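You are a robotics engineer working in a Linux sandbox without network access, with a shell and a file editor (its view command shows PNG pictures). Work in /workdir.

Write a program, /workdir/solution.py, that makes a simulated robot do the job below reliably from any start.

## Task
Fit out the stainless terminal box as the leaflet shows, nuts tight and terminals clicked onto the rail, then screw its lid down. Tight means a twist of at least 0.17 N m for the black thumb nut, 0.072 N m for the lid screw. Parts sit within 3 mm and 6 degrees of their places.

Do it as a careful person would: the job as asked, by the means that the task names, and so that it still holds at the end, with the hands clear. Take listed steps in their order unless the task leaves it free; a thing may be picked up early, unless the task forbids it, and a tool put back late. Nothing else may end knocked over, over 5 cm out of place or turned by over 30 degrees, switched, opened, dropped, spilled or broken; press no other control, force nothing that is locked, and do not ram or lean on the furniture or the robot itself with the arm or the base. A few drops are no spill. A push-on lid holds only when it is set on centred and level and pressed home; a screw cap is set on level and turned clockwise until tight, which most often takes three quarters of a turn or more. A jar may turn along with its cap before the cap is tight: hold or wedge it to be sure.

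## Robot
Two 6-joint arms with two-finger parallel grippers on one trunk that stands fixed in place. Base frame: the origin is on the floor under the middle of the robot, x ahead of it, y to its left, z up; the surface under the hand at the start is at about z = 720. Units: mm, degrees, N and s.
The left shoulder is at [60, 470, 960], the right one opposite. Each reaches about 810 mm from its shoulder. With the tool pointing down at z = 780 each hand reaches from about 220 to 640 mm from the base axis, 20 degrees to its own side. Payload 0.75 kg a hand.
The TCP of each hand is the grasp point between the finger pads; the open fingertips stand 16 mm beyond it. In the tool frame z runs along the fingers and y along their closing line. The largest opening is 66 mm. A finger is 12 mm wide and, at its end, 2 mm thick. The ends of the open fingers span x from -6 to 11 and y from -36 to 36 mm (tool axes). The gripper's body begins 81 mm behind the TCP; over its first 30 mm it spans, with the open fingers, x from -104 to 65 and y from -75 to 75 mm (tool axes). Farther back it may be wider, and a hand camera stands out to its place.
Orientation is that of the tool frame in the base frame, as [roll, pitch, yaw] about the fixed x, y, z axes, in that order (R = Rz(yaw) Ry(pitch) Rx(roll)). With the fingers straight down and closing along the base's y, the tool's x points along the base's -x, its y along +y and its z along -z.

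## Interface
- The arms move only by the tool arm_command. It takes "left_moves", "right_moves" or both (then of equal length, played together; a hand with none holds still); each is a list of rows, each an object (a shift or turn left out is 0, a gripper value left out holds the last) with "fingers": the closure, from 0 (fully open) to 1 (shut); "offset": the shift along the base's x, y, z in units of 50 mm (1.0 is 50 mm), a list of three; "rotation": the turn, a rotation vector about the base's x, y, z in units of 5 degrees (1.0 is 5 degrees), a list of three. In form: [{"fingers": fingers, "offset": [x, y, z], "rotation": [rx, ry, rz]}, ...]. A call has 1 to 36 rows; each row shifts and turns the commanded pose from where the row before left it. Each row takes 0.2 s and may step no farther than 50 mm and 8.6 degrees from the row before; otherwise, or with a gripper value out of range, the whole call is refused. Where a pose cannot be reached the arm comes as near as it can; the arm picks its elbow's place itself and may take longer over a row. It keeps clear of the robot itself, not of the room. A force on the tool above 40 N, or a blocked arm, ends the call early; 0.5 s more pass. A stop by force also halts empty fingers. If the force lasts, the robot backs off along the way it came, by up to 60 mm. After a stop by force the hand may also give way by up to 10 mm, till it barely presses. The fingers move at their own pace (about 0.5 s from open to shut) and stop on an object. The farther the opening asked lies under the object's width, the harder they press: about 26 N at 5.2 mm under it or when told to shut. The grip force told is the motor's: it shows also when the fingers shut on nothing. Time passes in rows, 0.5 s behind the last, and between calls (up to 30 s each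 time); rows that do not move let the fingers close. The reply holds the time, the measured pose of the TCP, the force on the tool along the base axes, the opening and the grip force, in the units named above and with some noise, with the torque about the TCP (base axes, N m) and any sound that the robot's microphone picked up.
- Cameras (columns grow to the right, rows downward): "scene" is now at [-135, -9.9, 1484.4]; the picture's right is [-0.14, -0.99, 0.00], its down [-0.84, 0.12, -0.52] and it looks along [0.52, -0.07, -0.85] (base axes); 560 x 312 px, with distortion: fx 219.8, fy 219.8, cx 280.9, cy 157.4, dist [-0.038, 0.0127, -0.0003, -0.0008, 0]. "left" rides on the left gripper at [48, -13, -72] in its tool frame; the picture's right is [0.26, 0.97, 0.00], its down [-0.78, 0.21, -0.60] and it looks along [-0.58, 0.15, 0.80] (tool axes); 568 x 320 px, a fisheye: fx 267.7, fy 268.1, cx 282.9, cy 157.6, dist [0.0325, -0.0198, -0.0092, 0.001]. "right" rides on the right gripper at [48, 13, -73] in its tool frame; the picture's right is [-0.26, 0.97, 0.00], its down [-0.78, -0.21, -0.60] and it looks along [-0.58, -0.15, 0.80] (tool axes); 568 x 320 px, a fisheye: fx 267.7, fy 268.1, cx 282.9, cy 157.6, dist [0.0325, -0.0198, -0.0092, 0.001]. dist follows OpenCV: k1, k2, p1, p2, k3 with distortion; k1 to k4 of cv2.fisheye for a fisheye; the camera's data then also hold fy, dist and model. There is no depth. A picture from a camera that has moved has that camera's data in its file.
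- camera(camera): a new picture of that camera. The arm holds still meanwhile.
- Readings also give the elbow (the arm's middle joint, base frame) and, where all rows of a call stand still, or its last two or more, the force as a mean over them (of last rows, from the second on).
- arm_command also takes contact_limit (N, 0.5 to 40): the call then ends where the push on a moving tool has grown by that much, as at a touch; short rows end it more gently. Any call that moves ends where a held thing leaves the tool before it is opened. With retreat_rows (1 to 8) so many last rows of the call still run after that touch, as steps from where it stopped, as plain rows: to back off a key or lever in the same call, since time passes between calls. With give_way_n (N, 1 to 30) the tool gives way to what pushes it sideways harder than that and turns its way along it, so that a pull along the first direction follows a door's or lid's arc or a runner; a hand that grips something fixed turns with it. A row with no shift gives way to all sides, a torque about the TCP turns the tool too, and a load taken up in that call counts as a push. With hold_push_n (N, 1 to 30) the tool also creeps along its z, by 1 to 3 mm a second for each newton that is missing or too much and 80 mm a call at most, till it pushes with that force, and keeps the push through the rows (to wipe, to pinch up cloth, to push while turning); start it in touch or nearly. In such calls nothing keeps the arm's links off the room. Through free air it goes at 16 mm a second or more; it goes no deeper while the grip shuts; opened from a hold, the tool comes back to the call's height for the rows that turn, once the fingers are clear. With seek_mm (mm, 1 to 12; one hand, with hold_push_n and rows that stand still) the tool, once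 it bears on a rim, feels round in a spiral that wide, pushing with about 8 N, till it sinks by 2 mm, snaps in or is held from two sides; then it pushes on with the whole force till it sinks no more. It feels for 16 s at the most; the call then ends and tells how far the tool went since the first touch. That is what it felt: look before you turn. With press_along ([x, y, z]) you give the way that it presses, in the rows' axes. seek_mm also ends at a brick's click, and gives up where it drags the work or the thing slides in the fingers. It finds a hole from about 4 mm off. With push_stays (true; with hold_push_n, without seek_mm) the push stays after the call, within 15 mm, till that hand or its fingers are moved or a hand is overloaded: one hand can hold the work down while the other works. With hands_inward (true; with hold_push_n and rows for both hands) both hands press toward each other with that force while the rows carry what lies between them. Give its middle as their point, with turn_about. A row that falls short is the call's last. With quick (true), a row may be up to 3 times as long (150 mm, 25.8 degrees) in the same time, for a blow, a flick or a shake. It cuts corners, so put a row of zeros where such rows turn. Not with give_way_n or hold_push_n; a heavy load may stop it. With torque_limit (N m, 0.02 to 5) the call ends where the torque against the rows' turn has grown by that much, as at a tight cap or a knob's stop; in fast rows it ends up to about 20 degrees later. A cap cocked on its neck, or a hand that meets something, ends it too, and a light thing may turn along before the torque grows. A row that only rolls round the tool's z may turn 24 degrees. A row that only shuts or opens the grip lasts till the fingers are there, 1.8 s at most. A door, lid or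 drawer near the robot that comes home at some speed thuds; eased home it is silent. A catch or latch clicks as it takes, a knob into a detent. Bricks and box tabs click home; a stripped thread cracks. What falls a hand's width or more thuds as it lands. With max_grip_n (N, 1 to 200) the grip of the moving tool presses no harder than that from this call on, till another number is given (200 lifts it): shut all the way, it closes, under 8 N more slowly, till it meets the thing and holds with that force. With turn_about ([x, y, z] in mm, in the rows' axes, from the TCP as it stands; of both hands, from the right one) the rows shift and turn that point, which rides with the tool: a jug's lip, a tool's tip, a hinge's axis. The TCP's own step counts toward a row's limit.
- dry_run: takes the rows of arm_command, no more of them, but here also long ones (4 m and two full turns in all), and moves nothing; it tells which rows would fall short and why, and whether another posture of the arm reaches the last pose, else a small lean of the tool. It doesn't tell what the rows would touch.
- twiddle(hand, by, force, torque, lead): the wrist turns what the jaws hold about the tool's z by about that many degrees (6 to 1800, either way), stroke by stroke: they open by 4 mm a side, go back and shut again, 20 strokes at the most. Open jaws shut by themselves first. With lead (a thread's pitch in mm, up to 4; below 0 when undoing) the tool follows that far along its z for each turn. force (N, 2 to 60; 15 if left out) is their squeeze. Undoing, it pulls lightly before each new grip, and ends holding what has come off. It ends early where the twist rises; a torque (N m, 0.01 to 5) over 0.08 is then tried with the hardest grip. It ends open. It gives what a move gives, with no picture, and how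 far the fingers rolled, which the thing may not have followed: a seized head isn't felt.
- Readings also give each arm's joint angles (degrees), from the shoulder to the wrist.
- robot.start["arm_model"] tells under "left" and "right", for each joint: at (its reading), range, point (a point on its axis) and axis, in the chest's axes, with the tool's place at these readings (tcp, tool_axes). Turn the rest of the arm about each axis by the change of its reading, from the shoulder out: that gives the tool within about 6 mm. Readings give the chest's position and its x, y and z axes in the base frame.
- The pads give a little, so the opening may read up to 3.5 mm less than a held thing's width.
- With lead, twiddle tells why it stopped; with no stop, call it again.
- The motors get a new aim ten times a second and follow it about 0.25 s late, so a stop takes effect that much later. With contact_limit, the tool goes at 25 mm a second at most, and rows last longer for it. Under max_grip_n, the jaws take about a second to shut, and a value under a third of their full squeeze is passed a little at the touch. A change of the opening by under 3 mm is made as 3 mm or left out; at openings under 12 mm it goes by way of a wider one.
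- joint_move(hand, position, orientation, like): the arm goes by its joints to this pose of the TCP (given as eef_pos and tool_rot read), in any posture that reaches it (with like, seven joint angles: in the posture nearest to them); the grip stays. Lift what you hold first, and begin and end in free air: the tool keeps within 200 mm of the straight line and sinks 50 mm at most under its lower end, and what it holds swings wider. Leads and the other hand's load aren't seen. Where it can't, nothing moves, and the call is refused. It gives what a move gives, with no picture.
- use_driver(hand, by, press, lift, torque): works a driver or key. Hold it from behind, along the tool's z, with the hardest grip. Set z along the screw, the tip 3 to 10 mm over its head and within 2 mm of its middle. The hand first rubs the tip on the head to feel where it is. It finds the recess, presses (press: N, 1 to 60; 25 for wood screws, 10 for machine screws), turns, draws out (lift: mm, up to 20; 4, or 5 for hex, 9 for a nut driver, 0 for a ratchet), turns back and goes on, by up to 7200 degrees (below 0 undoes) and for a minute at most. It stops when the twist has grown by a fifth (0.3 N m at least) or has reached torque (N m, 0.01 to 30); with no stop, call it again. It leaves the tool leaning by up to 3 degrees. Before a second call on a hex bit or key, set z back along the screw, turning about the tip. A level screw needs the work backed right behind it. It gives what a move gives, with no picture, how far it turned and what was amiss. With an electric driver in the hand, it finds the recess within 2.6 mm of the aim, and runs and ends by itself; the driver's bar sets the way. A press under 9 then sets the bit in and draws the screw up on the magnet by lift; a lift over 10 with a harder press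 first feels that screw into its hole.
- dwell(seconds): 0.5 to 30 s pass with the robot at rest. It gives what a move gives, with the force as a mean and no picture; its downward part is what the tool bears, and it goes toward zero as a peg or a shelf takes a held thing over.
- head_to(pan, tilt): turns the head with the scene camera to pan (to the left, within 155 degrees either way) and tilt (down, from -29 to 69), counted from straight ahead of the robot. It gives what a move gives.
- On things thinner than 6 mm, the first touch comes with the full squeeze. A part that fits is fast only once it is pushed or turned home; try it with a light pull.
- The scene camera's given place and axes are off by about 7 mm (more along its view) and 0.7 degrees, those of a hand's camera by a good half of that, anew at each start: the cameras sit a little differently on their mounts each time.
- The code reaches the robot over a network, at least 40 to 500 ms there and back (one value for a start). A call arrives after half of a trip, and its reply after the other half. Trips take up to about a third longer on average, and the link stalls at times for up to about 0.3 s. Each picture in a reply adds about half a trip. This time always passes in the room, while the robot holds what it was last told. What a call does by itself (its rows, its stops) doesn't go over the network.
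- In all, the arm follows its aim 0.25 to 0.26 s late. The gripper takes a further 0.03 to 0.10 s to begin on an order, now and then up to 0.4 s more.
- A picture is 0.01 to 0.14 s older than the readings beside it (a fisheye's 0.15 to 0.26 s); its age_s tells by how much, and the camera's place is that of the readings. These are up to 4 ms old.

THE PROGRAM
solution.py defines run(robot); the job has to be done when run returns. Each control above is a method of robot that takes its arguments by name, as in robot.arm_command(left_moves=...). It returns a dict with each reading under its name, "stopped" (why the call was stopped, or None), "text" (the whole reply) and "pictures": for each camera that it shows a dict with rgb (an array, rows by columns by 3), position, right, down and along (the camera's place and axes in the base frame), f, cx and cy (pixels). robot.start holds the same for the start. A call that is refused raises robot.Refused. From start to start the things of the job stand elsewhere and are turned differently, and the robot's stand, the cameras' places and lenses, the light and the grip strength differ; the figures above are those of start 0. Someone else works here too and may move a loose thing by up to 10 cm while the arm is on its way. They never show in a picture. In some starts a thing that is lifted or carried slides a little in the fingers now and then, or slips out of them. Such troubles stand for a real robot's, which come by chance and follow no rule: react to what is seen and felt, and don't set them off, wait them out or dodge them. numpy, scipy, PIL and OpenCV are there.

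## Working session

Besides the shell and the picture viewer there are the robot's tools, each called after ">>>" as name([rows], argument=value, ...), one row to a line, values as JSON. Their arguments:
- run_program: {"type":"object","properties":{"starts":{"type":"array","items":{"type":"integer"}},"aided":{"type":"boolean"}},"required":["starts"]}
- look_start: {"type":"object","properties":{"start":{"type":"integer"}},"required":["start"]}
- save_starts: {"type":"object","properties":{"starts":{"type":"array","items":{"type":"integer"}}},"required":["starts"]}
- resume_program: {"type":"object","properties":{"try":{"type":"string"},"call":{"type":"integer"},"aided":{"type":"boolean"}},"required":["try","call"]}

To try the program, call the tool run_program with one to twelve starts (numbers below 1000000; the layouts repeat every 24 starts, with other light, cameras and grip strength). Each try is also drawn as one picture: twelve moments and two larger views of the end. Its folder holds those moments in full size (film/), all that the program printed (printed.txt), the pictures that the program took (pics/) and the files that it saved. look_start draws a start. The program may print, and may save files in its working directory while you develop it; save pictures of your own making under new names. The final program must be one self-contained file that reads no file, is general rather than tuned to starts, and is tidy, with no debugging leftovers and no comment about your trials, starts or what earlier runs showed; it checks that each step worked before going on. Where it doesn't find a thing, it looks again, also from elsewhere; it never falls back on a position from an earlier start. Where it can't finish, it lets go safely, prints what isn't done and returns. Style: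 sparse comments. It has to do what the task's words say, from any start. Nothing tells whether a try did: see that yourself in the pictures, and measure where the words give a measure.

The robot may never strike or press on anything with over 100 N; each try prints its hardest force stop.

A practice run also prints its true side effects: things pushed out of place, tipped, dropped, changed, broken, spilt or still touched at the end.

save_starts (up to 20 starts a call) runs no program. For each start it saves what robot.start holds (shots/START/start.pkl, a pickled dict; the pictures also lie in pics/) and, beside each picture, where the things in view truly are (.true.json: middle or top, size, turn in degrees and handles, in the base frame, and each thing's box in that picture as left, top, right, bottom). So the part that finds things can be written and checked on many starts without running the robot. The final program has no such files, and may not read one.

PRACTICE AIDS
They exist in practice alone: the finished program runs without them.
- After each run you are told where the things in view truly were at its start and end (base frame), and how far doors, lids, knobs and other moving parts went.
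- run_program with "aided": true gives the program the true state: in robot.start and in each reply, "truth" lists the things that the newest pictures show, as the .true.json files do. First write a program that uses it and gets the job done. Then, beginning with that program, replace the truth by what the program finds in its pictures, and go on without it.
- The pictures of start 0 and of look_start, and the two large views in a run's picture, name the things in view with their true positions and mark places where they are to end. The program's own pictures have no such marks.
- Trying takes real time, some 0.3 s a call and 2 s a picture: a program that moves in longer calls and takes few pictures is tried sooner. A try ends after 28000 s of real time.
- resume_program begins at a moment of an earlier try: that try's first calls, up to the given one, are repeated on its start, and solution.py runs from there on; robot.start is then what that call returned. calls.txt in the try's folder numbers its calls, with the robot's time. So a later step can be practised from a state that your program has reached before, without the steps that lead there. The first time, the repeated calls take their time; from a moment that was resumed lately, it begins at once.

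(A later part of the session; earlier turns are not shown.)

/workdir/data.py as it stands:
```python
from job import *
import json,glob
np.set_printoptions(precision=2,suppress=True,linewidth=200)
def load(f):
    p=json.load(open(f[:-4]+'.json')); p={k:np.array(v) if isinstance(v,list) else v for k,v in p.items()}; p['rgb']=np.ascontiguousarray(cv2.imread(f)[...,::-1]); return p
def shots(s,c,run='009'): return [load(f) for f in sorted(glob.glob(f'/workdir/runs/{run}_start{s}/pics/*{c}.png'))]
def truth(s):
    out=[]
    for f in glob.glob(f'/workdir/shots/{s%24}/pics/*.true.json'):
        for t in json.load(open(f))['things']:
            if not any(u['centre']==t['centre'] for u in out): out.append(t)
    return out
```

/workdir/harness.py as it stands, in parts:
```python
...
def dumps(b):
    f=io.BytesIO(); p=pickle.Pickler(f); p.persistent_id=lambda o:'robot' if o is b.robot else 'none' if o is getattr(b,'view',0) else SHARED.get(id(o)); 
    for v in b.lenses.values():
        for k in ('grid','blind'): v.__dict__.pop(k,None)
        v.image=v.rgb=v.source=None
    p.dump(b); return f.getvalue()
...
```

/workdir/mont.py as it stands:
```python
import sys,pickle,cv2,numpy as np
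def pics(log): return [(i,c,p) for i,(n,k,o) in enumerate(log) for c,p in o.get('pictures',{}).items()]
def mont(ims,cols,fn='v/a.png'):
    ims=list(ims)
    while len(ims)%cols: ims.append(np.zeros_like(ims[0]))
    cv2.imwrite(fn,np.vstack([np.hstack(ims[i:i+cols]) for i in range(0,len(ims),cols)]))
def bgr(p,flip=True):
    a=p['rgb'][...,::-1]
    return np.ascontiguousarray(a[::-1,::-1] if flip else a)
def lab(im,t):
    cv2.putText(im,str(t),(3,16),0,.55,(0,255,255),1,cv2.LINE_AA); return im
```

```bash
cd /workdir && cat src/i_hand.py src/j_job.py harness.py exp.py
```

```text
# ---------------------------------------------------------------- looking round, taking and setting down

class Handler(Bench):
    """Moves the hands over the bench."""

    def __init__(self, robot):
        super().__init__(robot)
        self.random = np.random.default_rng(0)
        self.lenses = {a: View(robot.start["pictures"][a.side], a.camera, [(finger_model(66.0), a.tool)]) for a in self.arms}
        self.open_area = {a: ~grow(view.blind, 9) & view.inside(view.grid, 16) for a, view in self.lenses.items()}

    def terrain(self, but=None):
        return Terrain([t for t in self.known() if t is not but and all(t is not a.held for a in self.arms)], self.box)

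    def go(self, arm, q, rest=2):
        """Takes an arm to a posture in free air, with the other one parked."""
        terrain = self.terrain()
        for other in self.arms:
            if other is not arm and np.abs(other.q - other.home).max() > 8:
                other.follow(route(terrain, other, other.home))
        arm.follow(route(terrain, arm, q), rest)
        if not arm.anchored:
            arm.anchor()

    def begin(self):
        """Parks the arms and finds the box, first with the head, then with each hand."""
        for arm in self.arms:
            arm.follow(list(eased(arm.q, arm.q - (0, 9, 0, 0, 0, 0))) + list(eased(arm.q - (0, 9, 0, 0, 0, 0), arm.home)), 1, learn=False)
            arm.anchor()
        for pan, tilt, widen in ((0, 52, 1), (-10, 58, 1.3), (10, 46, 1.6), (0, 60, 2)):
            self.robot.head_to(pan=pan, tilt=tilt)
            self.overview(self.robot.camera(camera="scene")["pictures"]["scene"], widen)
            if all(t.parent for t in self.fixtures):
                break
        else:
            raise Trouble("the box and its neighbours are not to be seen")
        for arm in self.arms[::-1]:
            self.calibrate(arm)

    def calibrate(self, arm):
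        """Views the box from several sides, which tells how the arm's readings are off."""
        points, taken = apply(self.box.pose(), BOX.model.corners[:48:2]), []
        for _ in range(7):
            _, q, _ = self.vantage([arm], points, 430 if not taken else 380, taken, height=275 if not taken else 0, occlusion=False)
            self.go(arm, q)
            taken.append(q)
            if self.look(arm, [self.box], strict=True).get(self.box):
                arm.sightings += 1
            if arm.sightings == 3:
                return
        raise Trouble(f"the {arm.side} camera does not make out the box")

    def vantage(self, arms, points, reach, taken=(), height=0, occlusion=True):
        """An arm and posture from which the camera sees many of the points, and which ones."""
        terrain, n, options = self.terrain(), 2500, []
        for arm in arms:
            angles = self.random.uniform((-180, -30, -14), (180, 50, 14), (n, 3))
            R = Rotation.from_euler("ZYX", angles, degrees=True).as_matrix() @ turn((0, 180, 0))
            mark = arm.camera.local[:3, 3] + np.outer(self.random.uniform(0.6, 0.9, n) * reach, (-0.33, 0, 0.94))
            T = np.tile(np.eye(4), (n, 1, 1))
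            T[:, :3, :3], T[:, :3, 3] = R, points[self.random.integers(len(points), size=n)] - np.einsum("nij,nj->ni", R, mark)
            q = arm.solve(T)
            q = q[within_range(q) & (T[:, 2, 3] > TABLE + height)]
            q = q[strain(q) < 1.5]
            q = q[terrain.free(arm, q, 66, Terrain.WIDE)[0]][:400]
            eyes, lens = arm.poses(q) @ arm.camera.local, self.lenses[arm]
            Q = (points - eyes[:, None, :3, 3]) @ eyes[:, :3, :3]
            U = np.clip(lens.pixels(Q), 0, lens.size - 1).astype(int)
            far = np.linalg.norm(Q, axis=2)
            seen = self.open_area[arm][U[..., 1], U[..., 0]] & (far < reach) & (eyes[:, None, 2, 3] - points[:, 2] > 0.55 * far)
            worth = 1 / (1 + (np.abs(q - arm.q) * (2, 2, 2, 1, 1, 1)).max(1, initial=0) / 300)
            for old in taken:
                worth *= np.minimum(0.2 + np.abs(q - old).max(1, initial=0) / 70, 1)
            for i in np.argsort(-worth * seen.sum(1))[:10]:
                for t in (self.box, self.leaflet, self.stand) if occlusion else ():
                    I = inv(t.pose())
                    seen[i] &= t.model.entry(apply(I, eyes[i, :3, 3]), (points - eyes[i, :3, 3]) @ I[:3, :3].T) > 0.99
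                options.append((worth[i] * seen[i].sum(), arm, q[i], seen[i]))
        if not options:
            raise Trouble("no place to look from")
        return max(options, key=lambda o: o[0])[1:]

    def search(self, done, reach, near=None):
        """Looks over the bench, or round a place on it, until done() holds."""
        points = bench_top(self.box.pose(), 24, 8)
        points = points[(points[:, 0] > 180) & (self.terrain().above(points, 0) > -2)] + (0, 0, 3)
        weight = apply(inv(self.box.pose()), points)[:, 0] > -290
        points = points[weight if near is None else np.linalg.norm(points[:, :2] - near[:2], axis=1) < 140]
        for _ in range(30):
            if done() or len(points) < 3:
                break
            arm, q, seen = self.vantage(self.arms, points, reach)
            if seen.sum() < 3:
                break
            arm.opening = 66
            self.go(arm, q)
            self.look(arm, find=True)
            points = points[~seen]
        return done()

    def hover(self, terrain, arm, T, distance):
        """A posture short of a tool pose from which the way to it is straight and free."""
        for slant in (1, 0.5, 0):
            away = unit(EZ * (1 - slant) - slant * T[:3, 2])
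            path = arm.solve(np.array([pose(away * d) @ T for d in np.linspace(8, distance, 6)]))
            if within_range(path, 4).all() and terrain.passable(arm, path, Terrain.TIGHT):
                return path[-1]
        return ladder(arm, arm.solve(T))[2]

    def pick(self, thing, move):
        arm, grasp, terrain = move.arm, move.grasp, self.terrain(thing)
        thing.local = thing.local @ move.twin
        planned = thing.pose() @ grasp.tool
        arm.opening = grasp.opening
        q = self.hover(terrain, arm, planned, 50)
        arm.opening = 66 if terrain.free(arm, q[None], 66, Terrain.ROOMY)[0][0] else grasp.opening
        self.go(arm, q)
        if not self.look(arm, [thing], find=True).get(thing):
            raise Trouble(f"the {thing} is not where it was")
        T = thing.pose() @ grasp.tool
        if np.abs(gap(T, planned)).max() > 3 and not np.isfinite(self.terrain(thing).rate(arm, T, grasp.opening)):
            raise Trouble(f"the {thing} needs another grasp")
        arm.jaws(grasp.opening)
        way = arm.pose()[:3, 3] - T[:3, 3]
        arm.line(pose(way * 0.35) @ T)
        arm.settle(pose(way * 0.35) @ T, 1.2, 2, 1.5)
        arm.line(T, 8)
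        arm.settle(T, *((0.7, 0.6) if thing.kind is SCREW else (1.2, 1.2)), 1.5, tries=3)
        before = thing.within(arm.tool)
        arm.jaws(0)
        if not grasp.width - (5 if grasp.square else 25) < arm.width < grasp.width + 3 or arm.width < 1:
            arm.jaws(min(66, grasp.opening + 4))
            arm.line(pose(way) @ T, learn=False)
            thing.loosen(spread(4, 4, 0, 0, 0, 10))
            raise Trouble(f"the fingers missed the {thing}")
        self.take(arm, thing, grasp, before)
        arm.line(shift(z=12) @ arm.pose(), learn=False)

    def take(self, arm, thing, grasp, before):
        """The fingers have centred and squared the part along their closing line."""
        thing.attach(arm.tool, spread(0.5, 10, 0.5, 10, 1.5, 10))
        thing.local = before
        if grasp.square:
            thing.pin(inv(grasp.tool), 1e3, 0.4, 1e3, 1.5, 1e3, 1.0)
        arm.held, arm.grasp, arm.load, arm.holding_width = thing, grasp, thing.kind.mass, arm.width

    def recheck(self, arm, *others):
        """Finds how the held part lies in the fingers now, since it may have slid."""
        thing = arm.held
        if arm.width < arm.holding_width - 3 and arm.width < 0.5 * arm.grasp.width:
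            raise Trouble(f"the {thing} has left the fingers")
        for slide, twist in ((1.0, 2.5), (4, 10)):
            thing.loosen(spread(slide, 0.1, slide, twist / 3, twist, twist / 6))
            if self.look(arm, [*others, thing]).get(thing):
                return True
        return False

    def let_go(self, arm, parent, opening):
        thing = arm.held
        thing.attach(parent, spread(0, 0))
        arm.held, arm.load = None, 0.0
        arm.jaws(opening)

    def back_off(self, arm, thing, distance=50):
        arm.line(arm.poses(self.hover(self.terrain(thing), arm, arm.pose(), distance)), learn=False, rest=1)

    def set_down(self, arm, place):
        """Leaves the held part on the table."""
        thing, terrain = arm.held, self.terrain()

        def tool():
            for local in (thing.local, inv(arm.grasp.tool)):
                T = place @ inv(local)
                T[2, 3] += TABLE - apply(T @ thing.local, thing.model.corners)[:, 2].min()
                if np.isfinite(terrain.rate(arm, shift(z=1) @ T, arm.grasp.opening)):
                    break
            return T

        self.go(arm, arm.solve(shift(z=30) @ tool()))
        self.recheck(arm)
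        T = tool()
        arm.line(shift(z=5) @ T)
        arm.settle(shift(z=5) @ T, 2.5, 2, 1.5)
        for _ in range(3):
            arm.line(shift(z=-2) @ T, learn=False)
            if arm.pose()[2, 3] < T[2, 3] + 1:
                break
        self.let_go(arm, self.world, arm.grasp.opening)
        thing.loosen(spread(2, 2, 20, 30, 30, 4 if arm.grasp.square else 15))
        thing.pin(thing.kind.nearest_rest(thing.local), 1e3, 1e3, 0.15, 0.2, 0.2, 1e3)
        self.back_off(arm, thing)

    def fetch(self, choices, goals, spare=11):
        """Gets one of some like parts into a hand that can bring it to a goal pose."""
        for _ in range(6):
            known = [t for t in choices if t.parent is self.world]
            moves = [(plan(self.terrain(t), self.arms, t, goals(), spare), t) for t in known]
            move, thing = min(moves, key=lambda m: m[0].cost, default=(None, choices[0]))
            if move is None or not np.isfinite(move.cost):
                raise Trouble(f"no {thing} within reach")
            self.pick(thing, move)
            if move.final:
                return move
            self.set_down(move.arm, move.place)
            choices = [thing]
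        raise Trouble(f"no good grasp on the {thing}")


# ---------------------------------------------------------------- fitting the parts

class Seat:
    """Where a part belongs in a frame; it is let go at `release` and first meets its mate `entry` above that."""

    def __init__(self, frame, local, entry, clear, release=np.eye(4)):
        self.frame, self.local, self.entry, self.clear, self.release = frame, local, entry, clear, release

    def pose(self):
        return self.frame.pose() @ self.local @ self.release


class Job(Handler):
    def aim(self, arm, seat, height=0.0, aside=np.zeros(6)):
        return nudge(shift(z=height) @ seat.pose() @ arm.twin, aside) @ inv(arm.held.local)

    def height(self, thing, seat):
        return thing.pose()[2, 3] - seat.pose()[2, 3]

    def offer(self, choices, seat, spare=11):
        """Brings a part to just above where it meets its mate."""
        twins = choices[0].kind.twins
        move = self.fetch(choices, lambda: [seat.pose() @ twin for twin in twins], spare)
        arm = move.arm
        arm.twin = twins[move.place]
        self.go(arm, arm.solve(self.aim(arm, seat, seat.clear)))
        self.recheck(arm, self.box)
        return arm

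    def line_up(self, arm, seat, tolerance=0.3):
        thing = arm.held
        angle = np.clip(20 / thing.model.radius, 0.15, 1.0)
        for margin in (5, 3):
            arm.line(self.aim(arm, seat, seat.entry + margin), 10)
            arm.settle(self.aim(arm, seat, seat.entry + margin), tolerance, 1.5, (3 * angle, 3 * angle, angle), thing.local[:3, 3])
            if margin == 5:
                self.recheck(arm, self.box)

    def wiggle(self, arm, seat, radius, press, turns=3):
        """Presses lightly and circles, so that a part on the rim of its hole drops in."""
        thing = arm.held
        height, f = self.height(thing, seat), np.linspace(0, 1, 8 * turns + 1)[1:]
        r, a = radius * np.minimum(1.2 * f, 9 - 9 * f), 2 * np.pi * turns * f
        yaw = np.degrees(r / thing.model.radius) * np.sin(1.6 * a) * (thing.model.radius > 40)
        path = [self.aim(arm, seat, height, d) for d in np.c_[r * np.cos(a), r * np.sin(a), np.zeros((len(f), 3)), yaw]]
        arm.follow(arm.solve(np.array(path)), push=-press * EZ)

    def lower(self, arm, seat, to, step=5):
        """Goes down by steps, and tells whether the part got so far."""
        thing = arm.held
        for _ in range(20):
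            before = self.height(thing, seat)
            if before < to + 0.7:
                return True
            goal = max(to - 1.5, before - step)
            arm.line(self.aim(arm, seat, goal), learn=False)
            if before - self.height(thing, seat) < 0.25 * (before - goal):
                break
        return self.height(thing, seat) < to + 0.7

    def insert(self, arm, seat, depth=3.0):
        """Gets the held part past the rim of its mate."""
        for _ in range(3):
            self.line_up(arm, seat)
            for radius in (2.5, 4.5, None):
                if self.lower(arm, seat, seat.entry - depth):
                    return
                if radius:
                    self.wiggle(arm, seat, radius, 2.0)
        raise Trouble(f"the {arm.held} does not go in")

    def leave(self, arm, seat, opening):
        thing = arm.held
        self.let_go(arm, seat.frame, opening)
        thing.loosen(spread(1, 1, 20, 10, 10, 2))
        thing.pin(seat.local @ arm.twin, 0.7, 0.7, 1.5, 1, 1, 0.7)
        thing.fitted = True
        self.back_off(arm, thing)
        return thing
"""Development only: logging, overlays, saved states, watchdog."""
import os,sys,time,threading,pickle,io,traceback
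import numpy as np, cv2
import job, dev
from job import *
T0=time.time(); LOG=None; R=None
def say(*a):
    LOG.write(f"{R.n} {R.t:.0f} "+' '.join(str(x) for x in a)+'\n'); LOG.flush()
def f1(v,n=1): return '['+' '.join(f'{x:.{n}f}' for x in np.ravel(v))+']'
class Spy:
    def __init__(s,robot,n=0): s.r=robot; s.start=robot.start; s.Refused=robot.Refused; s.n=n; s.t=0; s.rec=[]; s.pics=0; s.side=None
    def __getattr__(s,name):
        fn=getattr(s.r,name)
        def call(**k):
            if time.time()-T0>s.limit: raise SystemExit('time limit')
            s.n+=1
            try: o=fn(**k)
            except s.Refused as e: say('REFUSED',name,str(e)[:200]); raise
            s.t=o.get('time',s.t); s.pics+=name=='camera'
            if name!='camera':
                t=o.get('text','')
                extra=[l for l in t.split('\n') if l and not any(l.startswith(p) for p in ('time','left_','right_','chest','head','left joints','right joints'))]
                if extra or o.get('stopped'): say('  TEXT',name,o.get('stopped'),' / '.join(extra)[:400])
            return o
        return call
SHARED={id(v):k for k,v in vars(job).items() if isinstance(v,Kind)}
SHARED.update({id(v.model):k+'.model' for k,v in vars(job).items() if isinstance(v,Kind)})
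def dumps(b):
    f=io.BytesIO(); p=pickle.Pickler(f); p.persistent_id=lambda o:'robot' if o is b.robot else 'none' if o is getattr(b,'view',0) else SHARED.get(id(o)); 
    for v in b.lenses.values():
        for k in ('grid','blind'): v.__dict__.pop(k,None)
        v.image=v.rgb=v.source=None
    p.dump(b); return f.getvalue()
def loads(data,robot):
    u=pickle.Unpickler(io.BytesIO(data)); u.persistent_load=lambda k:robot if k=='robot' else None if k=='none' else eval(k,vars(job)); return u.load()
def save(b,tag=''):
    open(f'state_{R.n}.pkl','wb').write(dumps(b)); say('STATE',R.n,tag)
def wrap_method(cls,name,after=None,before=None):
    fn=getattr(cls,name)
    def w(self,*a,**k):
        if before: before(self,*a,**k)
        try: r=fn(self,*a,**k)
        except Trouble as e:
            if not getattr(e,'told',0): say('TROUBLE in',name,':',e); e.told=1
            raise
        if after: after(r,self,*a,**k)
        return r
    setattr(cls,name,w)
def lean(T): return f'{np.degrees(np.arcsin(T[2,0])):.0f}'
DUMPS=[0]
def install():
    study=Bench.study
    def st(b,view,first=(),find=False,strict=False):
        t=time.process_time(); data=dumps(b); was={id(u) for u in b.known()}; dev.tracks()
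        r=study(b,view,first,find,strict)
        new=[f'+{u}{f1(u.middle(),0)}' for u in b.known() if id(u) not in was]+[f'-{u}' for u in b.things if id(u) in was and u.parent is None]
        h=view.arm.held
        say(f'  look {view.arm.side[0]} {time.process_time()-t:.1f}s',dev.tracks()[:200],*new,('inhand '+f1(gap(h.local,inv(view.arm.grasp.tool)))) if h else '')
        cv2.imwrite(f'ov/{R.n:04d}.jpg',dev.draw(view,b),[cv2.IMWRITE_JPEG_QUALITY,80])
        if (ALL or not all(r.get(u) for u in first) or any(x[0]=='-' for x in new)) and DUMPS[0]<(400 if ALL else 40):
            DUMPS[0]+=1; pickle.dump((data,view.arm.side,view.source,[b.things.index(u) for u in first],find,strict),open(f'ov/{R.n:04d}.pkl','wb'))
        return r
    Bench.study=st
    init=View.__init__
    def vi(s,picture,*a,**k): init(s,picture,*a,**k); s.source=picture if s.rgb is not None and not isinstance(s,dict) else None
    View.__init__=vi
    send=Arm.send
    def sd(a,aims,**k):
        q0=a.q
        try: send(a,aims,**k)
        finally: R.rec.append((R.n,a.side,q0,np.array(aims[-1]),a.q,a.sag(a.q),a.lag.copy(),a.reply[a.side+'_ft_force'],a.reply[a.side+'_torque'],a.width,a.opening,a.load,len(aims)))
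    Arm.send=sd
    wrap_method(Arm,'line',lambda r,a,T,*x,**k:say('   line',f1(gap(a.pose(),T))))
    wrap_method(Arm,'settle',lambda r,a,T,*x,**k:say('   settle',r,f1(gap(a.pose(),T))))
    wrap_method(Arm,'jaws',lambda r,a,o,**k:say(f'   jaws {o:.1f} -> {a.width} {a.reply[a.side+"_grip_force"]}N'))
    wrap_method(Handler,'go',lambda r,b,a,q,*x,**k:say('  go',a.side[0],f1(q,0),f1(gap(a.pose(),a.poses(q)))))
    wrap_method(Handler,'pick',before=lambda b,t,m:say(f' PICK {t} {f1(t.middle(),0)} {m.arm.side} cost {m.cost:.1f} lean {lean(t.pose()@m.twin@m.grasp.tool)} w {m.grasp.width:.0f} final {m.final} square {m.grasp.square}'))
    wrap_method(Handler,'set_down',before=lambda b,a,p:say(f' SET {f1(p[:3,3],0)} lean {lean(p@a.grasp.tool)}'))
    wrap_method(Job,'lower',lambda r,b,a,s,to,*x,**k:say(f'  lower to {to:.1f}: {r} h {b.height(a.held,s):.1f}',f1(gap(a.held.pose(),s.pose()@a.twin))))
    wrap_method(Job,'wiggle',lambda r,b,a,s,*x,**k:say(f'  wiggle {x}: h {b.height(a.held,s):.1f}',f1(gap(a.held.pose(),s.pose()@a.twin))))
    for n in ('fetch','insert','search','calibrate'): wrap_method(Job if n=='insert' else Handler,n)
ALL=False
def main(robot,task,limit=1500,state=None,all_looks=False):
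    global LOG,R,ALL
    ALL=all_looks
    t=threading.Timer(limit+200,lambda:os._exit(3)); t.daemon=True; t.start()
    os.makedirs('ov',exist_ok=True); LOG=open('log.txt','w'); R=Spy(robot,int(state.split('_')[-1][:-4]) if state else 0); R.limit=limit
    install(); n=int(os.getcwd().split('start')[-1].split('_')[0]); b=None
    try:
        b=loads(open('/workdir/runs/'+state,'rb').read(),R) if state else Job(R)
        task(b,n)
    except BaseException as e:
        say(traceback.format_exc()[-1500:]); print('ENDED:',repr(e)[:200])
        if b: save(b,'at the end')
    finally:
        t.cancel(); pickle.dump(R.rec,open('rec.pkl','wb')); print(f'calls {R.n} pics {R.pics} robot {R.t:.0f}s real {time.time()-T0:.0f}s cpu {time.process_time():.0f}s')
from harness import *
import harness
from dev import compare,truth
def opening(b,n,need):
    b.begin(); say('begun',[f1(a.joints.offset) for a in b.arms])
    b.search(lambda:all(t.parent for t in need(b)),380)
    say('missing',[str(u) for u in b.things if u.parent is None],compare(b,truth(n))); save(b,'surveyed')
def plate(b):
    s=Seat(b.box,shift(z=POST_TOP),9,60,shift(z=13)@spin(x=5))
    arm=b.offer([b.plate],s,5); save(b,'plate offered'); b.insert(arm,s); b.lower(arm,s,-4); b.leave(arm,s,17); b.look(arm,[b.box,b.plate]); save(b,'plate in')
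def rail(b):
    s=Seat(b.box,shift(z=PLATE_TOP),18,45)
    arm=b.offer([b.rail],s); save(b,'rail offered'); b.insert(arm,s); b.lower(arm,s,0); b.leave(arm,s,43); b.look(arm,[b.box,b.rail]); save(b,'rail in')
def nut(b,i):
    s=Seat(b.box,shift(*STUDS[i],RAIL_FLOOR),16.5,40)
    arm=b.offer([t for t in b.nuts if not t.fitted],s,7); save(b,'nut offered'); b.line_up(arm,s); b.lower(arm,s,0,3); b.look(arm,[b.box]); save(b,'nut on'); return arm,s
def lid(b):
    s=Seat(b.box,shift(z=64.5),9,30)
    arm=b.offer([b.lid],s); save(b,'lid offered'); b.insert(arm,s); b.lower(arm,s,0); b.leave(arm,s,30); b.look(arm,[b.box,b.lid]); save(b,'lid on')
def screw(b,i):
    s=Seat(b.box,shift(*LID_HOLES[i],LID_TOP),17.5,35)
    arm=b.offer([t for t in b.screws if not t.fitted],s); save(b,'screw offered'); b.insert(arm,s); b.lower(arm,s,0,3); b.look(arm,[b.box]); save(b,'screw in'); return arm,s
def entry(b,i):
    s=Seat(b.box,shift(NOTCHES[i],-76.25,39.5),34,50)
    arm=b.offer([t for t in b.entries if not t.fitted],s); save(b,'entry offered'); b.insert(arm,s); b.lower(arm,s,0,4); b.look(arm,[b.box]); save(b,'entry in'); return arm,s
def first(b,n):
    if n==7: opening(b,n,lambda b:b.parts[:-2]); plate(b); rail(b); nut(b,1)
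    if n==4: opening(b,n,lambda b:b.parts[:-2]); lid(b); screw(b,1)
    if n==11: opening(b,n,lambda b:b.parts[:-2]); entry(b,1)
    if n==0:
        opening(b,n,lambda b:b.parts[:-2])
        b.fetch(b.terminals[4:6],lambda:[b.box.pose()@shift(0,0,22)@w for w in HALF_TURN])
```

```bash
cd /workdir && cat dev.py | head -60; ls runs/011_start7 runs/011_start7/pics | head -40; python -c "
import json,glob
f=sorted(glob.glob('shots/7/pics/*scene.true.json'))
print(f); d=json.load(open(f[0])); print(json.dumps(d)[:2500])"; tail -40 runs/011_start7/log.txt | cut -c1-220
```

```text
import pickle,time
from data import *
def draw(view,bench,z=2,flip=True):
    im=cv2.resize(view.rgb[...,::-1],None,fx=z,fy=z,interpolation=cv2.INTER_CUBIC)
    items=[(t.model,t,bench.screens(view,t)) for t in bench.known() if view.faces(t)]+[(m,f,[]) for m,f in view.screens[:1]]
    for m,f,sc in items:
        P,D,o=edge_points(view,m,f.pose(),sc)
        for u,s in zip(view.project(apply(f.pose(),P)),o): cv2.circle(im,tuple(np.round(((u+.5)*z-.5)*16).astype(int)),8,(0,0,255) if s else (0,255,255),-1,cv2.LINE_AA,4)
    return np.ascontiguousarray(im[::-1,::-1]) if view.fisheye and flip else im
class Fake:
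    def __init__(s,n): s.start=pickle.load(open(f'/workdir/shots/{n}/start.pkl','rb'))
    def camera(s,camera): return {'pictures':{camera:s.next}}
def feed(b,arm,p):
    b.robot.next=p; arm.moved(backward(shift(*-arm.shoulder)@camera_pose(p)@inv(arm.nominal_mount)))
NAME={'mounting plate':'mounting plate','terminal rail':'rail','cable entry':'cable entry','stainless lid':'lid','black thumb nut':'thumb nut','fuse terminal':'red terminal','end stop':'white terminal','stainless case':'box'}
def compare(b,tr):
    out=[]
    for t in tr:
        n=NAME.get(t['name'],t['name']); c=[u for u in b.known() if str(u)==n]
        if not c: out.append(f'MISS {n}{t["centre"]}'); continue
        u=min(c,key=lambda u:np.linalg.norm(u.middle()-t['centre'])); d=np.linalg.norm((u.middle()-t['centre']))
        if d>5: out.append(f'{n}{t["centre"]} off {d:.0f}')
    return out
import job
FITS=[]
_obs=job.Fit.__init__
def _fit(s,view,T,points,*a,**k):
    _obs(s,view,T,points,*a,**k); FITS.append((s.quality,s.oddness,len(points[0]),s.d))
job.Fit.__init__=_fit
_track=job.track
TRACKS=[]
def _tr(view,frame,model,*a,**k):
    FITS.clear(); r=_track(view,frame,model,*a,**k)
    if FITS:
        f=max(FITS,key=lambda f:f[0]-.004*f[1]); TRACKS.append(f"{str(frame)[:5] if hasattr(frame,'kind') else 'fing'}{'' if r else '!'} {f[0]:.2f}/{f[1]:.0f}/{f[2]}")
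    FITS.clear(); return r
job.track=_tr
def tracks():
    s=' '.join(TRACKS); TRACKS.clear(); return s
runs/011_start7:
calls.txt
film
film.png
log.txt
ov
pics
printed.txt
rec.pkl
solution.py
state_49.pkl
state_62.pkl

runs/011_start7/pics:
000_left.json
000_left.png
000_right.json
000_right.png
000_scene.json
000_scene.png
008_scene.json
008_scene.png
011_left.json
011_left.png
013_left.json
013_left.png
016_left.json
016_left.png
019_left.json
019_left.png
024_right.json
024_right.png
027_right.json
027_right.png
029_right.json
029_right.png
032_right.json
032_right.png
035_right.json
035_right.png
['shots/7/pics/000_scene.true.json']
{"time_s": 0.0, "things": [{"name": "mounting plate", "centre": [305.0, 346.0, 730.0], "size": [188.0, 100.0, 21.0], "yaw": -85.0, "tilt": 0, "foot_top_z": [720.0, 741.0], "box": [162, 159, 221, 186]}, {"name": "terminal rail", "centre": [292.0, 102.0, 737.0], "size": [184.0, 35.0, 34.0], "yaw": -86.0, "tilt": 0, "foot_top_z": [720.0, 754.0], "box": [233, 171, 288, 183]}, {"name": "cable entry", "centre": [392.0, -132.0, 737.0], "size": [38.0, 27.0, 34.0], "yaw": 109.0, "tilt": 0, "foot_top_z": [720.0, 754.0], "box": [321, 152, 335, 162]}, {"name": "cable entry", "centre": [321.0, -187.0, 737.0], "size": [38.0, 27.0, 34.0], "yaw": -94.0, "tilt": 0, "foot_top_z": [720.0, 754.0], "box": [338, 167, 351, 179]}, {"name": "stainless lid", "centre": [496.0, 368.0, 738.0], "size": [248.0, 158.0, 37.0], "yaw": -72.0, "tilt": 0, "foot_top_z": [720.0, 757.0], "box": [166, 110, 233, 154]}, {"name": "black thumb nut", "centre": [332.0, -115.0, 734.0], "size": [24.0, 24.0, 28.0], "yaw": 53.0, "tilt": 0, "foot_top_z": [720.0, 748.0], "box": [320, 166, 327, 175]}, {"name": "black thumb nut", "centre": [355.0, 160.0, 734.0], "size": [24.0, 24.0, 28.0], "yaw":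 146.0, "tilt": 0, "foot_top_z": [720.0, 748.0], "box": [242, 157, 249, 166]}, {"name": "green terminal", "centre": [709.0, -310.0, 726.0], "size": [12.0, 48.0, 33.0], "yaw": 172.0, "tilt": 90, "foot_top_z": [720.0, 732.0]}, {"name": "grey terminal", "centre": [353.0, -249.0, 726.0], "size": [12.0, 48.0, 33.0], "yaw": -88.0, "tilt": 90, "foot_top_z": [720.0, 732.0], "box": [354, 162, 367, 175]}, {"name": "grey terminal", "centre": [253.0, -55.0, 726.0], "size": [12.0, 48.0, 33.0], "yaw": -36.0, "tilt": 90, "foot_top_z": [720.0, 732.0], "box": [297, 184, 314, 198]}, {"name": "grey terminal", "centre": [426.0, -439.0, 726.0], "size": [12.0, 48.0, 33.0], "yaw": 75.0, "tilt": 90, "foot_top_z": [720.0, 732.0], "box": [404, 148, 415, 161]}, {"name": "blue terminal", "centre": [595.0, -35.0, 726.0], "size": [12.0, 48.0, 33.0], "yaw": -133.0, "tilt": 90, "foot_top_z": [720.0, 732.0]}, {"name": "blue terminal", "centre": [291.0, -355.0, 726.0], "size": [12.0, 48.0, 33.0], "yaw": 30.0, "tilt": 90, "foot_top_z": [720.0, 732.0], "box": [386, 178, 403, 192]}, {"name": "fuse terminal", "centre": [223.0, -141.0, 726.0], "size": [12.0, 48.0, 33.0], "yaw": 10.0, "tilt": 90, "foot_top_z": [720.0, 732.0], "box": [325, 195, 340, 199]}, {"name": "green terminal", "centre": [368.0, -326.0, 726.0], "size": [12.0, 48.0, 33.0], "yaw": 120.0, "
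  56    171    line [6.2 -2.0 1.6 -0.2 -0.7 -0.2]
  57    172   TEXT arm_command None left joints allow a turn about the tool's z of: [280.0, -70.0]
  58    173   TEXT arm_command None left joints allow a turn about the tool's z of: [280.0, -70.0]
  59    174   TEXT arm_command None left joints allow a turn about the tool's z of: [280.0, -70.0]
  59    174    settle True [-0.6 0.1 -0.5 0.2 0.5 -0.2]
  60    175   TEXT arm_command None left joints allow a turn about the tool's z of: [280.0, -70.0]
  60    175    jaws 0.0 -> 12.5 33.2N
  61    176   TEXT arm_command None left joints allow a turn about the tool's z of: [280.0, -70.0]
  61    176    line [1.7 -0.6 1.7 -0.1 -0.4 -0.0]
  62    177   TEXT arm_command stopped in row 1 (left hand): the held thing left the tool; the commanded pose is now the measured one left joints allow a turn about the tool's z of: [280.0, -60.0] / stopped in row 1 (lef
  62    177 TROUBLE in go : stopped in row 1 (left hand): the held thing left the tool; the commanded pose is now the measured one
  62    177 Traceback (most recent call last):
  File "/workdir/harness.py", line 91, in main
    task(b,n)
    ~~~~^^^^^
  File "/workdir/exp.py", line 27, in first
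    if n==7: opening(b,n,lambda b:b.parts[:-2]); plate(b); rail(b); nut(b,1)
                                                 ~~~~~^^^
  File "/workdir/exp.py", line 10, in plate
    arm=b.offer([b.plate],s,5); save(b,'plate offered'); b.insert(arm,s); b.lower(arm,s,-4); b.leave(arm,s,17); b.look(arm,[b.box,b.plate]); save(b,'plate in')
  File "/workdir/job.py", line 1657, in offer
    self.go(arm, arm.solve(self.aim(arm, seat, seat.clear)))
    ~~~~~~~^^^^^^^^^^^^^^^^^^^^^^^^^^^^^^^^^^^^^^^^^^^^^^^^^
  File "/workdir/harness.py", line 42, in w
    try: r=fn(self,*a,**k)
           ~~^^^^^^^^^^^^^
  File "/workdir/job.py", line 1444, in go
    arm.follow(route(terrain, arm, q), rest)
    ~~~~~~~~~~^^^^^^^^^^^^^^^^^^^^^^^^^^^^^^
  File "/workdir/job.py", line 651, in follow
    self.send(aims + aims[-1:] * rest, **options)
    ~~~~~~~~~^^^^^^^^^^^^^^^^^^^^^^^^^^^^^^^^^^^^
  File "/workdir/harness.py", line 70, in sd
    try: send(a,aims,**k)
         ~~~~^^^^^^^^^^^^
  File "/workdir/job.py", line 639, in send
    raise Trouble(reply["stopped"] or "the arm fell short")
job.Trouble: stopped in row 1 (left hand): the held thing left the tool; the commanded pose is now the measured one

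  62    177 STATE 62 at the end
```

```bash
cd /workdir && cat p1.py; cat k1.py; cat ov.py; cat ed.py; tail -30 runs/011_start4/calls.txt | cut -c1-200
```

```text
from dev import *
import sys
BOXES={0:(465,-50),1:(465,-100),2:(415,-100),5:(515,50),8:(465,-50),9:(465,-50),13:(565,-100),15:(515,-100),23:(515,-100),16:(415,100),17:(415,0),22:(415,0),21:(515,-50)}
BOXES.update({k:(465,50) for k in (3,4,6,7,10,12)}); BOXES.update({k:(465,0) for k in (11,14,18,19,20)})
LEAF=pickle.load(open('/workdir/leaf.pkl','rb'))
import os; BIG=os.environ.get('BIG')
def staged(s,cls=Bench):
    b=cls(Fake(s)); x,y=BOXES[s%24]; Z=spread(0,0)
    b.box.reset(b.world,shift(x,y,TABLE)@spin(z=-90),Z); b.leaflet.reset(b.world,shift(x,y,0)@LEAF.get(s%24,shift(240,0,TABLE)),Z)
    b.strip.reset(b.world,shift(x+80,y-265,TABLE)@spin(z=-90),Z); b.stand.reset(b.world,shift(x,y-385,TABLE),Z)
    for t in truth(s):
        n=NAME.get(t['name'],t['name']); c=[u for u in b.parts if str(u)==n and u.parent is None]
        if c:
            u=c[0]; rest=u.kind.rests[1 if u.kind is TERMINAL and t['tilt']<45 else 0]
            u.reset(b.world,shift(*t['centre'][:2],TABLE)@spin(z=t['yaw'])@rest,Z)
    return b
def seats(b):
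    yield b.plate,shift(z=22)@spin(x=7)
    yield b.rail,shift(z=12)
    for n,(x,y) in zip(b.nuts,STUDS): yield n,shift(x,y,13.5)
    for i,t in enumerate(b.terminals): yield t,shift(-52+13*i,0,22)
    for e,x in zip(b.entries,NOTCHES): yield e,shift(x,-76.25,39.5)
    yield b.lid,shift(z=64.5)
if __name__=='__main__':
  for s in map(int,sys.argv[1:]):
    b=staged(s); t0=time.time(); out=[]
    for th,L in seats(b):
        if th.parent is None: continue
        if BIG and th.kind.mass<.05: th.local=b.box.pose()@L; continue
        goals=[b.box.pose()@L@w for w in th.kind.twins]; txt=''
        for n in range(4):
            ter=Terrain([t for t in b.known() if t is not th],b.box)
            m=plan(ter,b.arms,th,goals,5)
            if not np.isfinite(m.cost): txt+='FAIL'+str(th.middle()[:2].round()); break
            A=th.pose()@m.twin@m.grasp.tool; P=goals[m.place] if m.final else m.place; B=P@m.grasp.tool
            txt+=(f'[{m.cost:.0f}]' if n==0 else '')+f"{m.arm.side[0].upper()}{'' if m.grasp.square else '*'}{np.degrees(np.arcsin(A[2,0])):.0f}>{np.degrees(np.arcsin(B[2,0])):.0f} "
            th.local=P
            if m.final: break
        th.local=goals[0] if th is not b.plate else b.box.pose()@shift(z=9)
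        if "FAIL" in txt or "*" in txt or th.kind.mass>.05: out.append(str(th)[:3]+txt.strip())
    print(s,round(time.time()-t0),' | '.join(out),flush=True)
from dev import *
import sys,glob
R=[]
for d in glob.glob('runs/011_start*/rec.pkl'): R+=[(d,)+r for r in pickle.load(open(d,'rb'))]
for r in R:
    if ('start7' in r[0] and r[1]>54) or ('start4' in r[0] and 45<r[1]<69): print(r[1],r[8],r[9],r[10],(r[4]-r[5]-r[6]).round(2))
X=[];Y=[]
for d,n,side,q0,aim,q,sag,lag,F,M,w,op,load,k in R:
    if load>.02 or n<5: continue
    T,ax,pt=chain(q); tau=np.cross(ax,T[:3,3]-pt)@np.array(F)/1000+ax@np.array(M)
    X.append(aim-q-(sag-lag[:,0])); Y.append(tau)
X=np.array(X);Y=np.array(Y)
for j in range(6):
    p=np.polyfit(X[:,j],Y[:,j],1); print(j,p,np.corrcoef(X[:,j],Y[:,j])[0,1].round(2),X[:,j].std().round(2),Y[:,j].std().round(3))
for d in sorted(set(r[0] for r in R)):
    r=[r for r in R if r[0]==d][-1]; print(r[2],r[7].T.round(2).tolist())
import sys,cv2,glob
from mont import *
run=sys.argv[1]; z=float(sys.argv[2]); ims=[]
for n in sys.argv[3:]:
    r,n=(n.split(':') if ':' in n else (run,n))
    im=cv2.imread(f'runs/{r}/ov/{int(n):04d}.jpg'); ims.append(lab(cv2.resize(im,None,fx=z,fy=z,interpolation=cv2.INTER_AREA),n))
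mont(ims,min(len(ims),int(1750/(1136*z))))
def sub(f,*pairs):
    f='/workdir/'+f; s=open(f).read()
    for a,b in zip(pairs[::2],pairs[1::2]):
        assert s.count(a)==1,(f,s.count(a),a); s=s.replace(a,b)
    open(f,'w').write(s)
def cut(f,a,b,new):
    f='/workdir/'+f; s=open(f).read(); assert s.count(a)==1,(f,s.count(a),a); i=s.index(a); j=s.index(b,i+1) if b else len(s)
    open(f,'w').write(s[:i]+new+s[j:])
137 335.1 s arm_command
138 336.8 s arm_command
139 338.0 s arm_command
140 339.1 s arm_command
141 340.4 s arm_command
142 341.5 s arm_command
143 344.5 s arm_command
144 344.9 s camera
145 346.1 s camera
146 348.4 s arm_command
147 349.5 s arm_command
148 351.3 s arm_command
149 353.4 s arm_command
150 359.6 s arm_command
151 359.9 s camera
152 362.5 s arm_command
153 364.2 s arm_command
154 366.0 s arm_command
155 367.0 s arm_command
156 368.1 s arm_command
157 369.2 s arm_command
158 370.5 s arm_command
159 371.6 s arm_command
160 374.6 s arm_command
161 374.9 s camera
162 375.9 s camera
163 378.0 s arm_command
164 379.1 s arm_command
165 380.9 s arm_command
166 382.9 s arm_command
```

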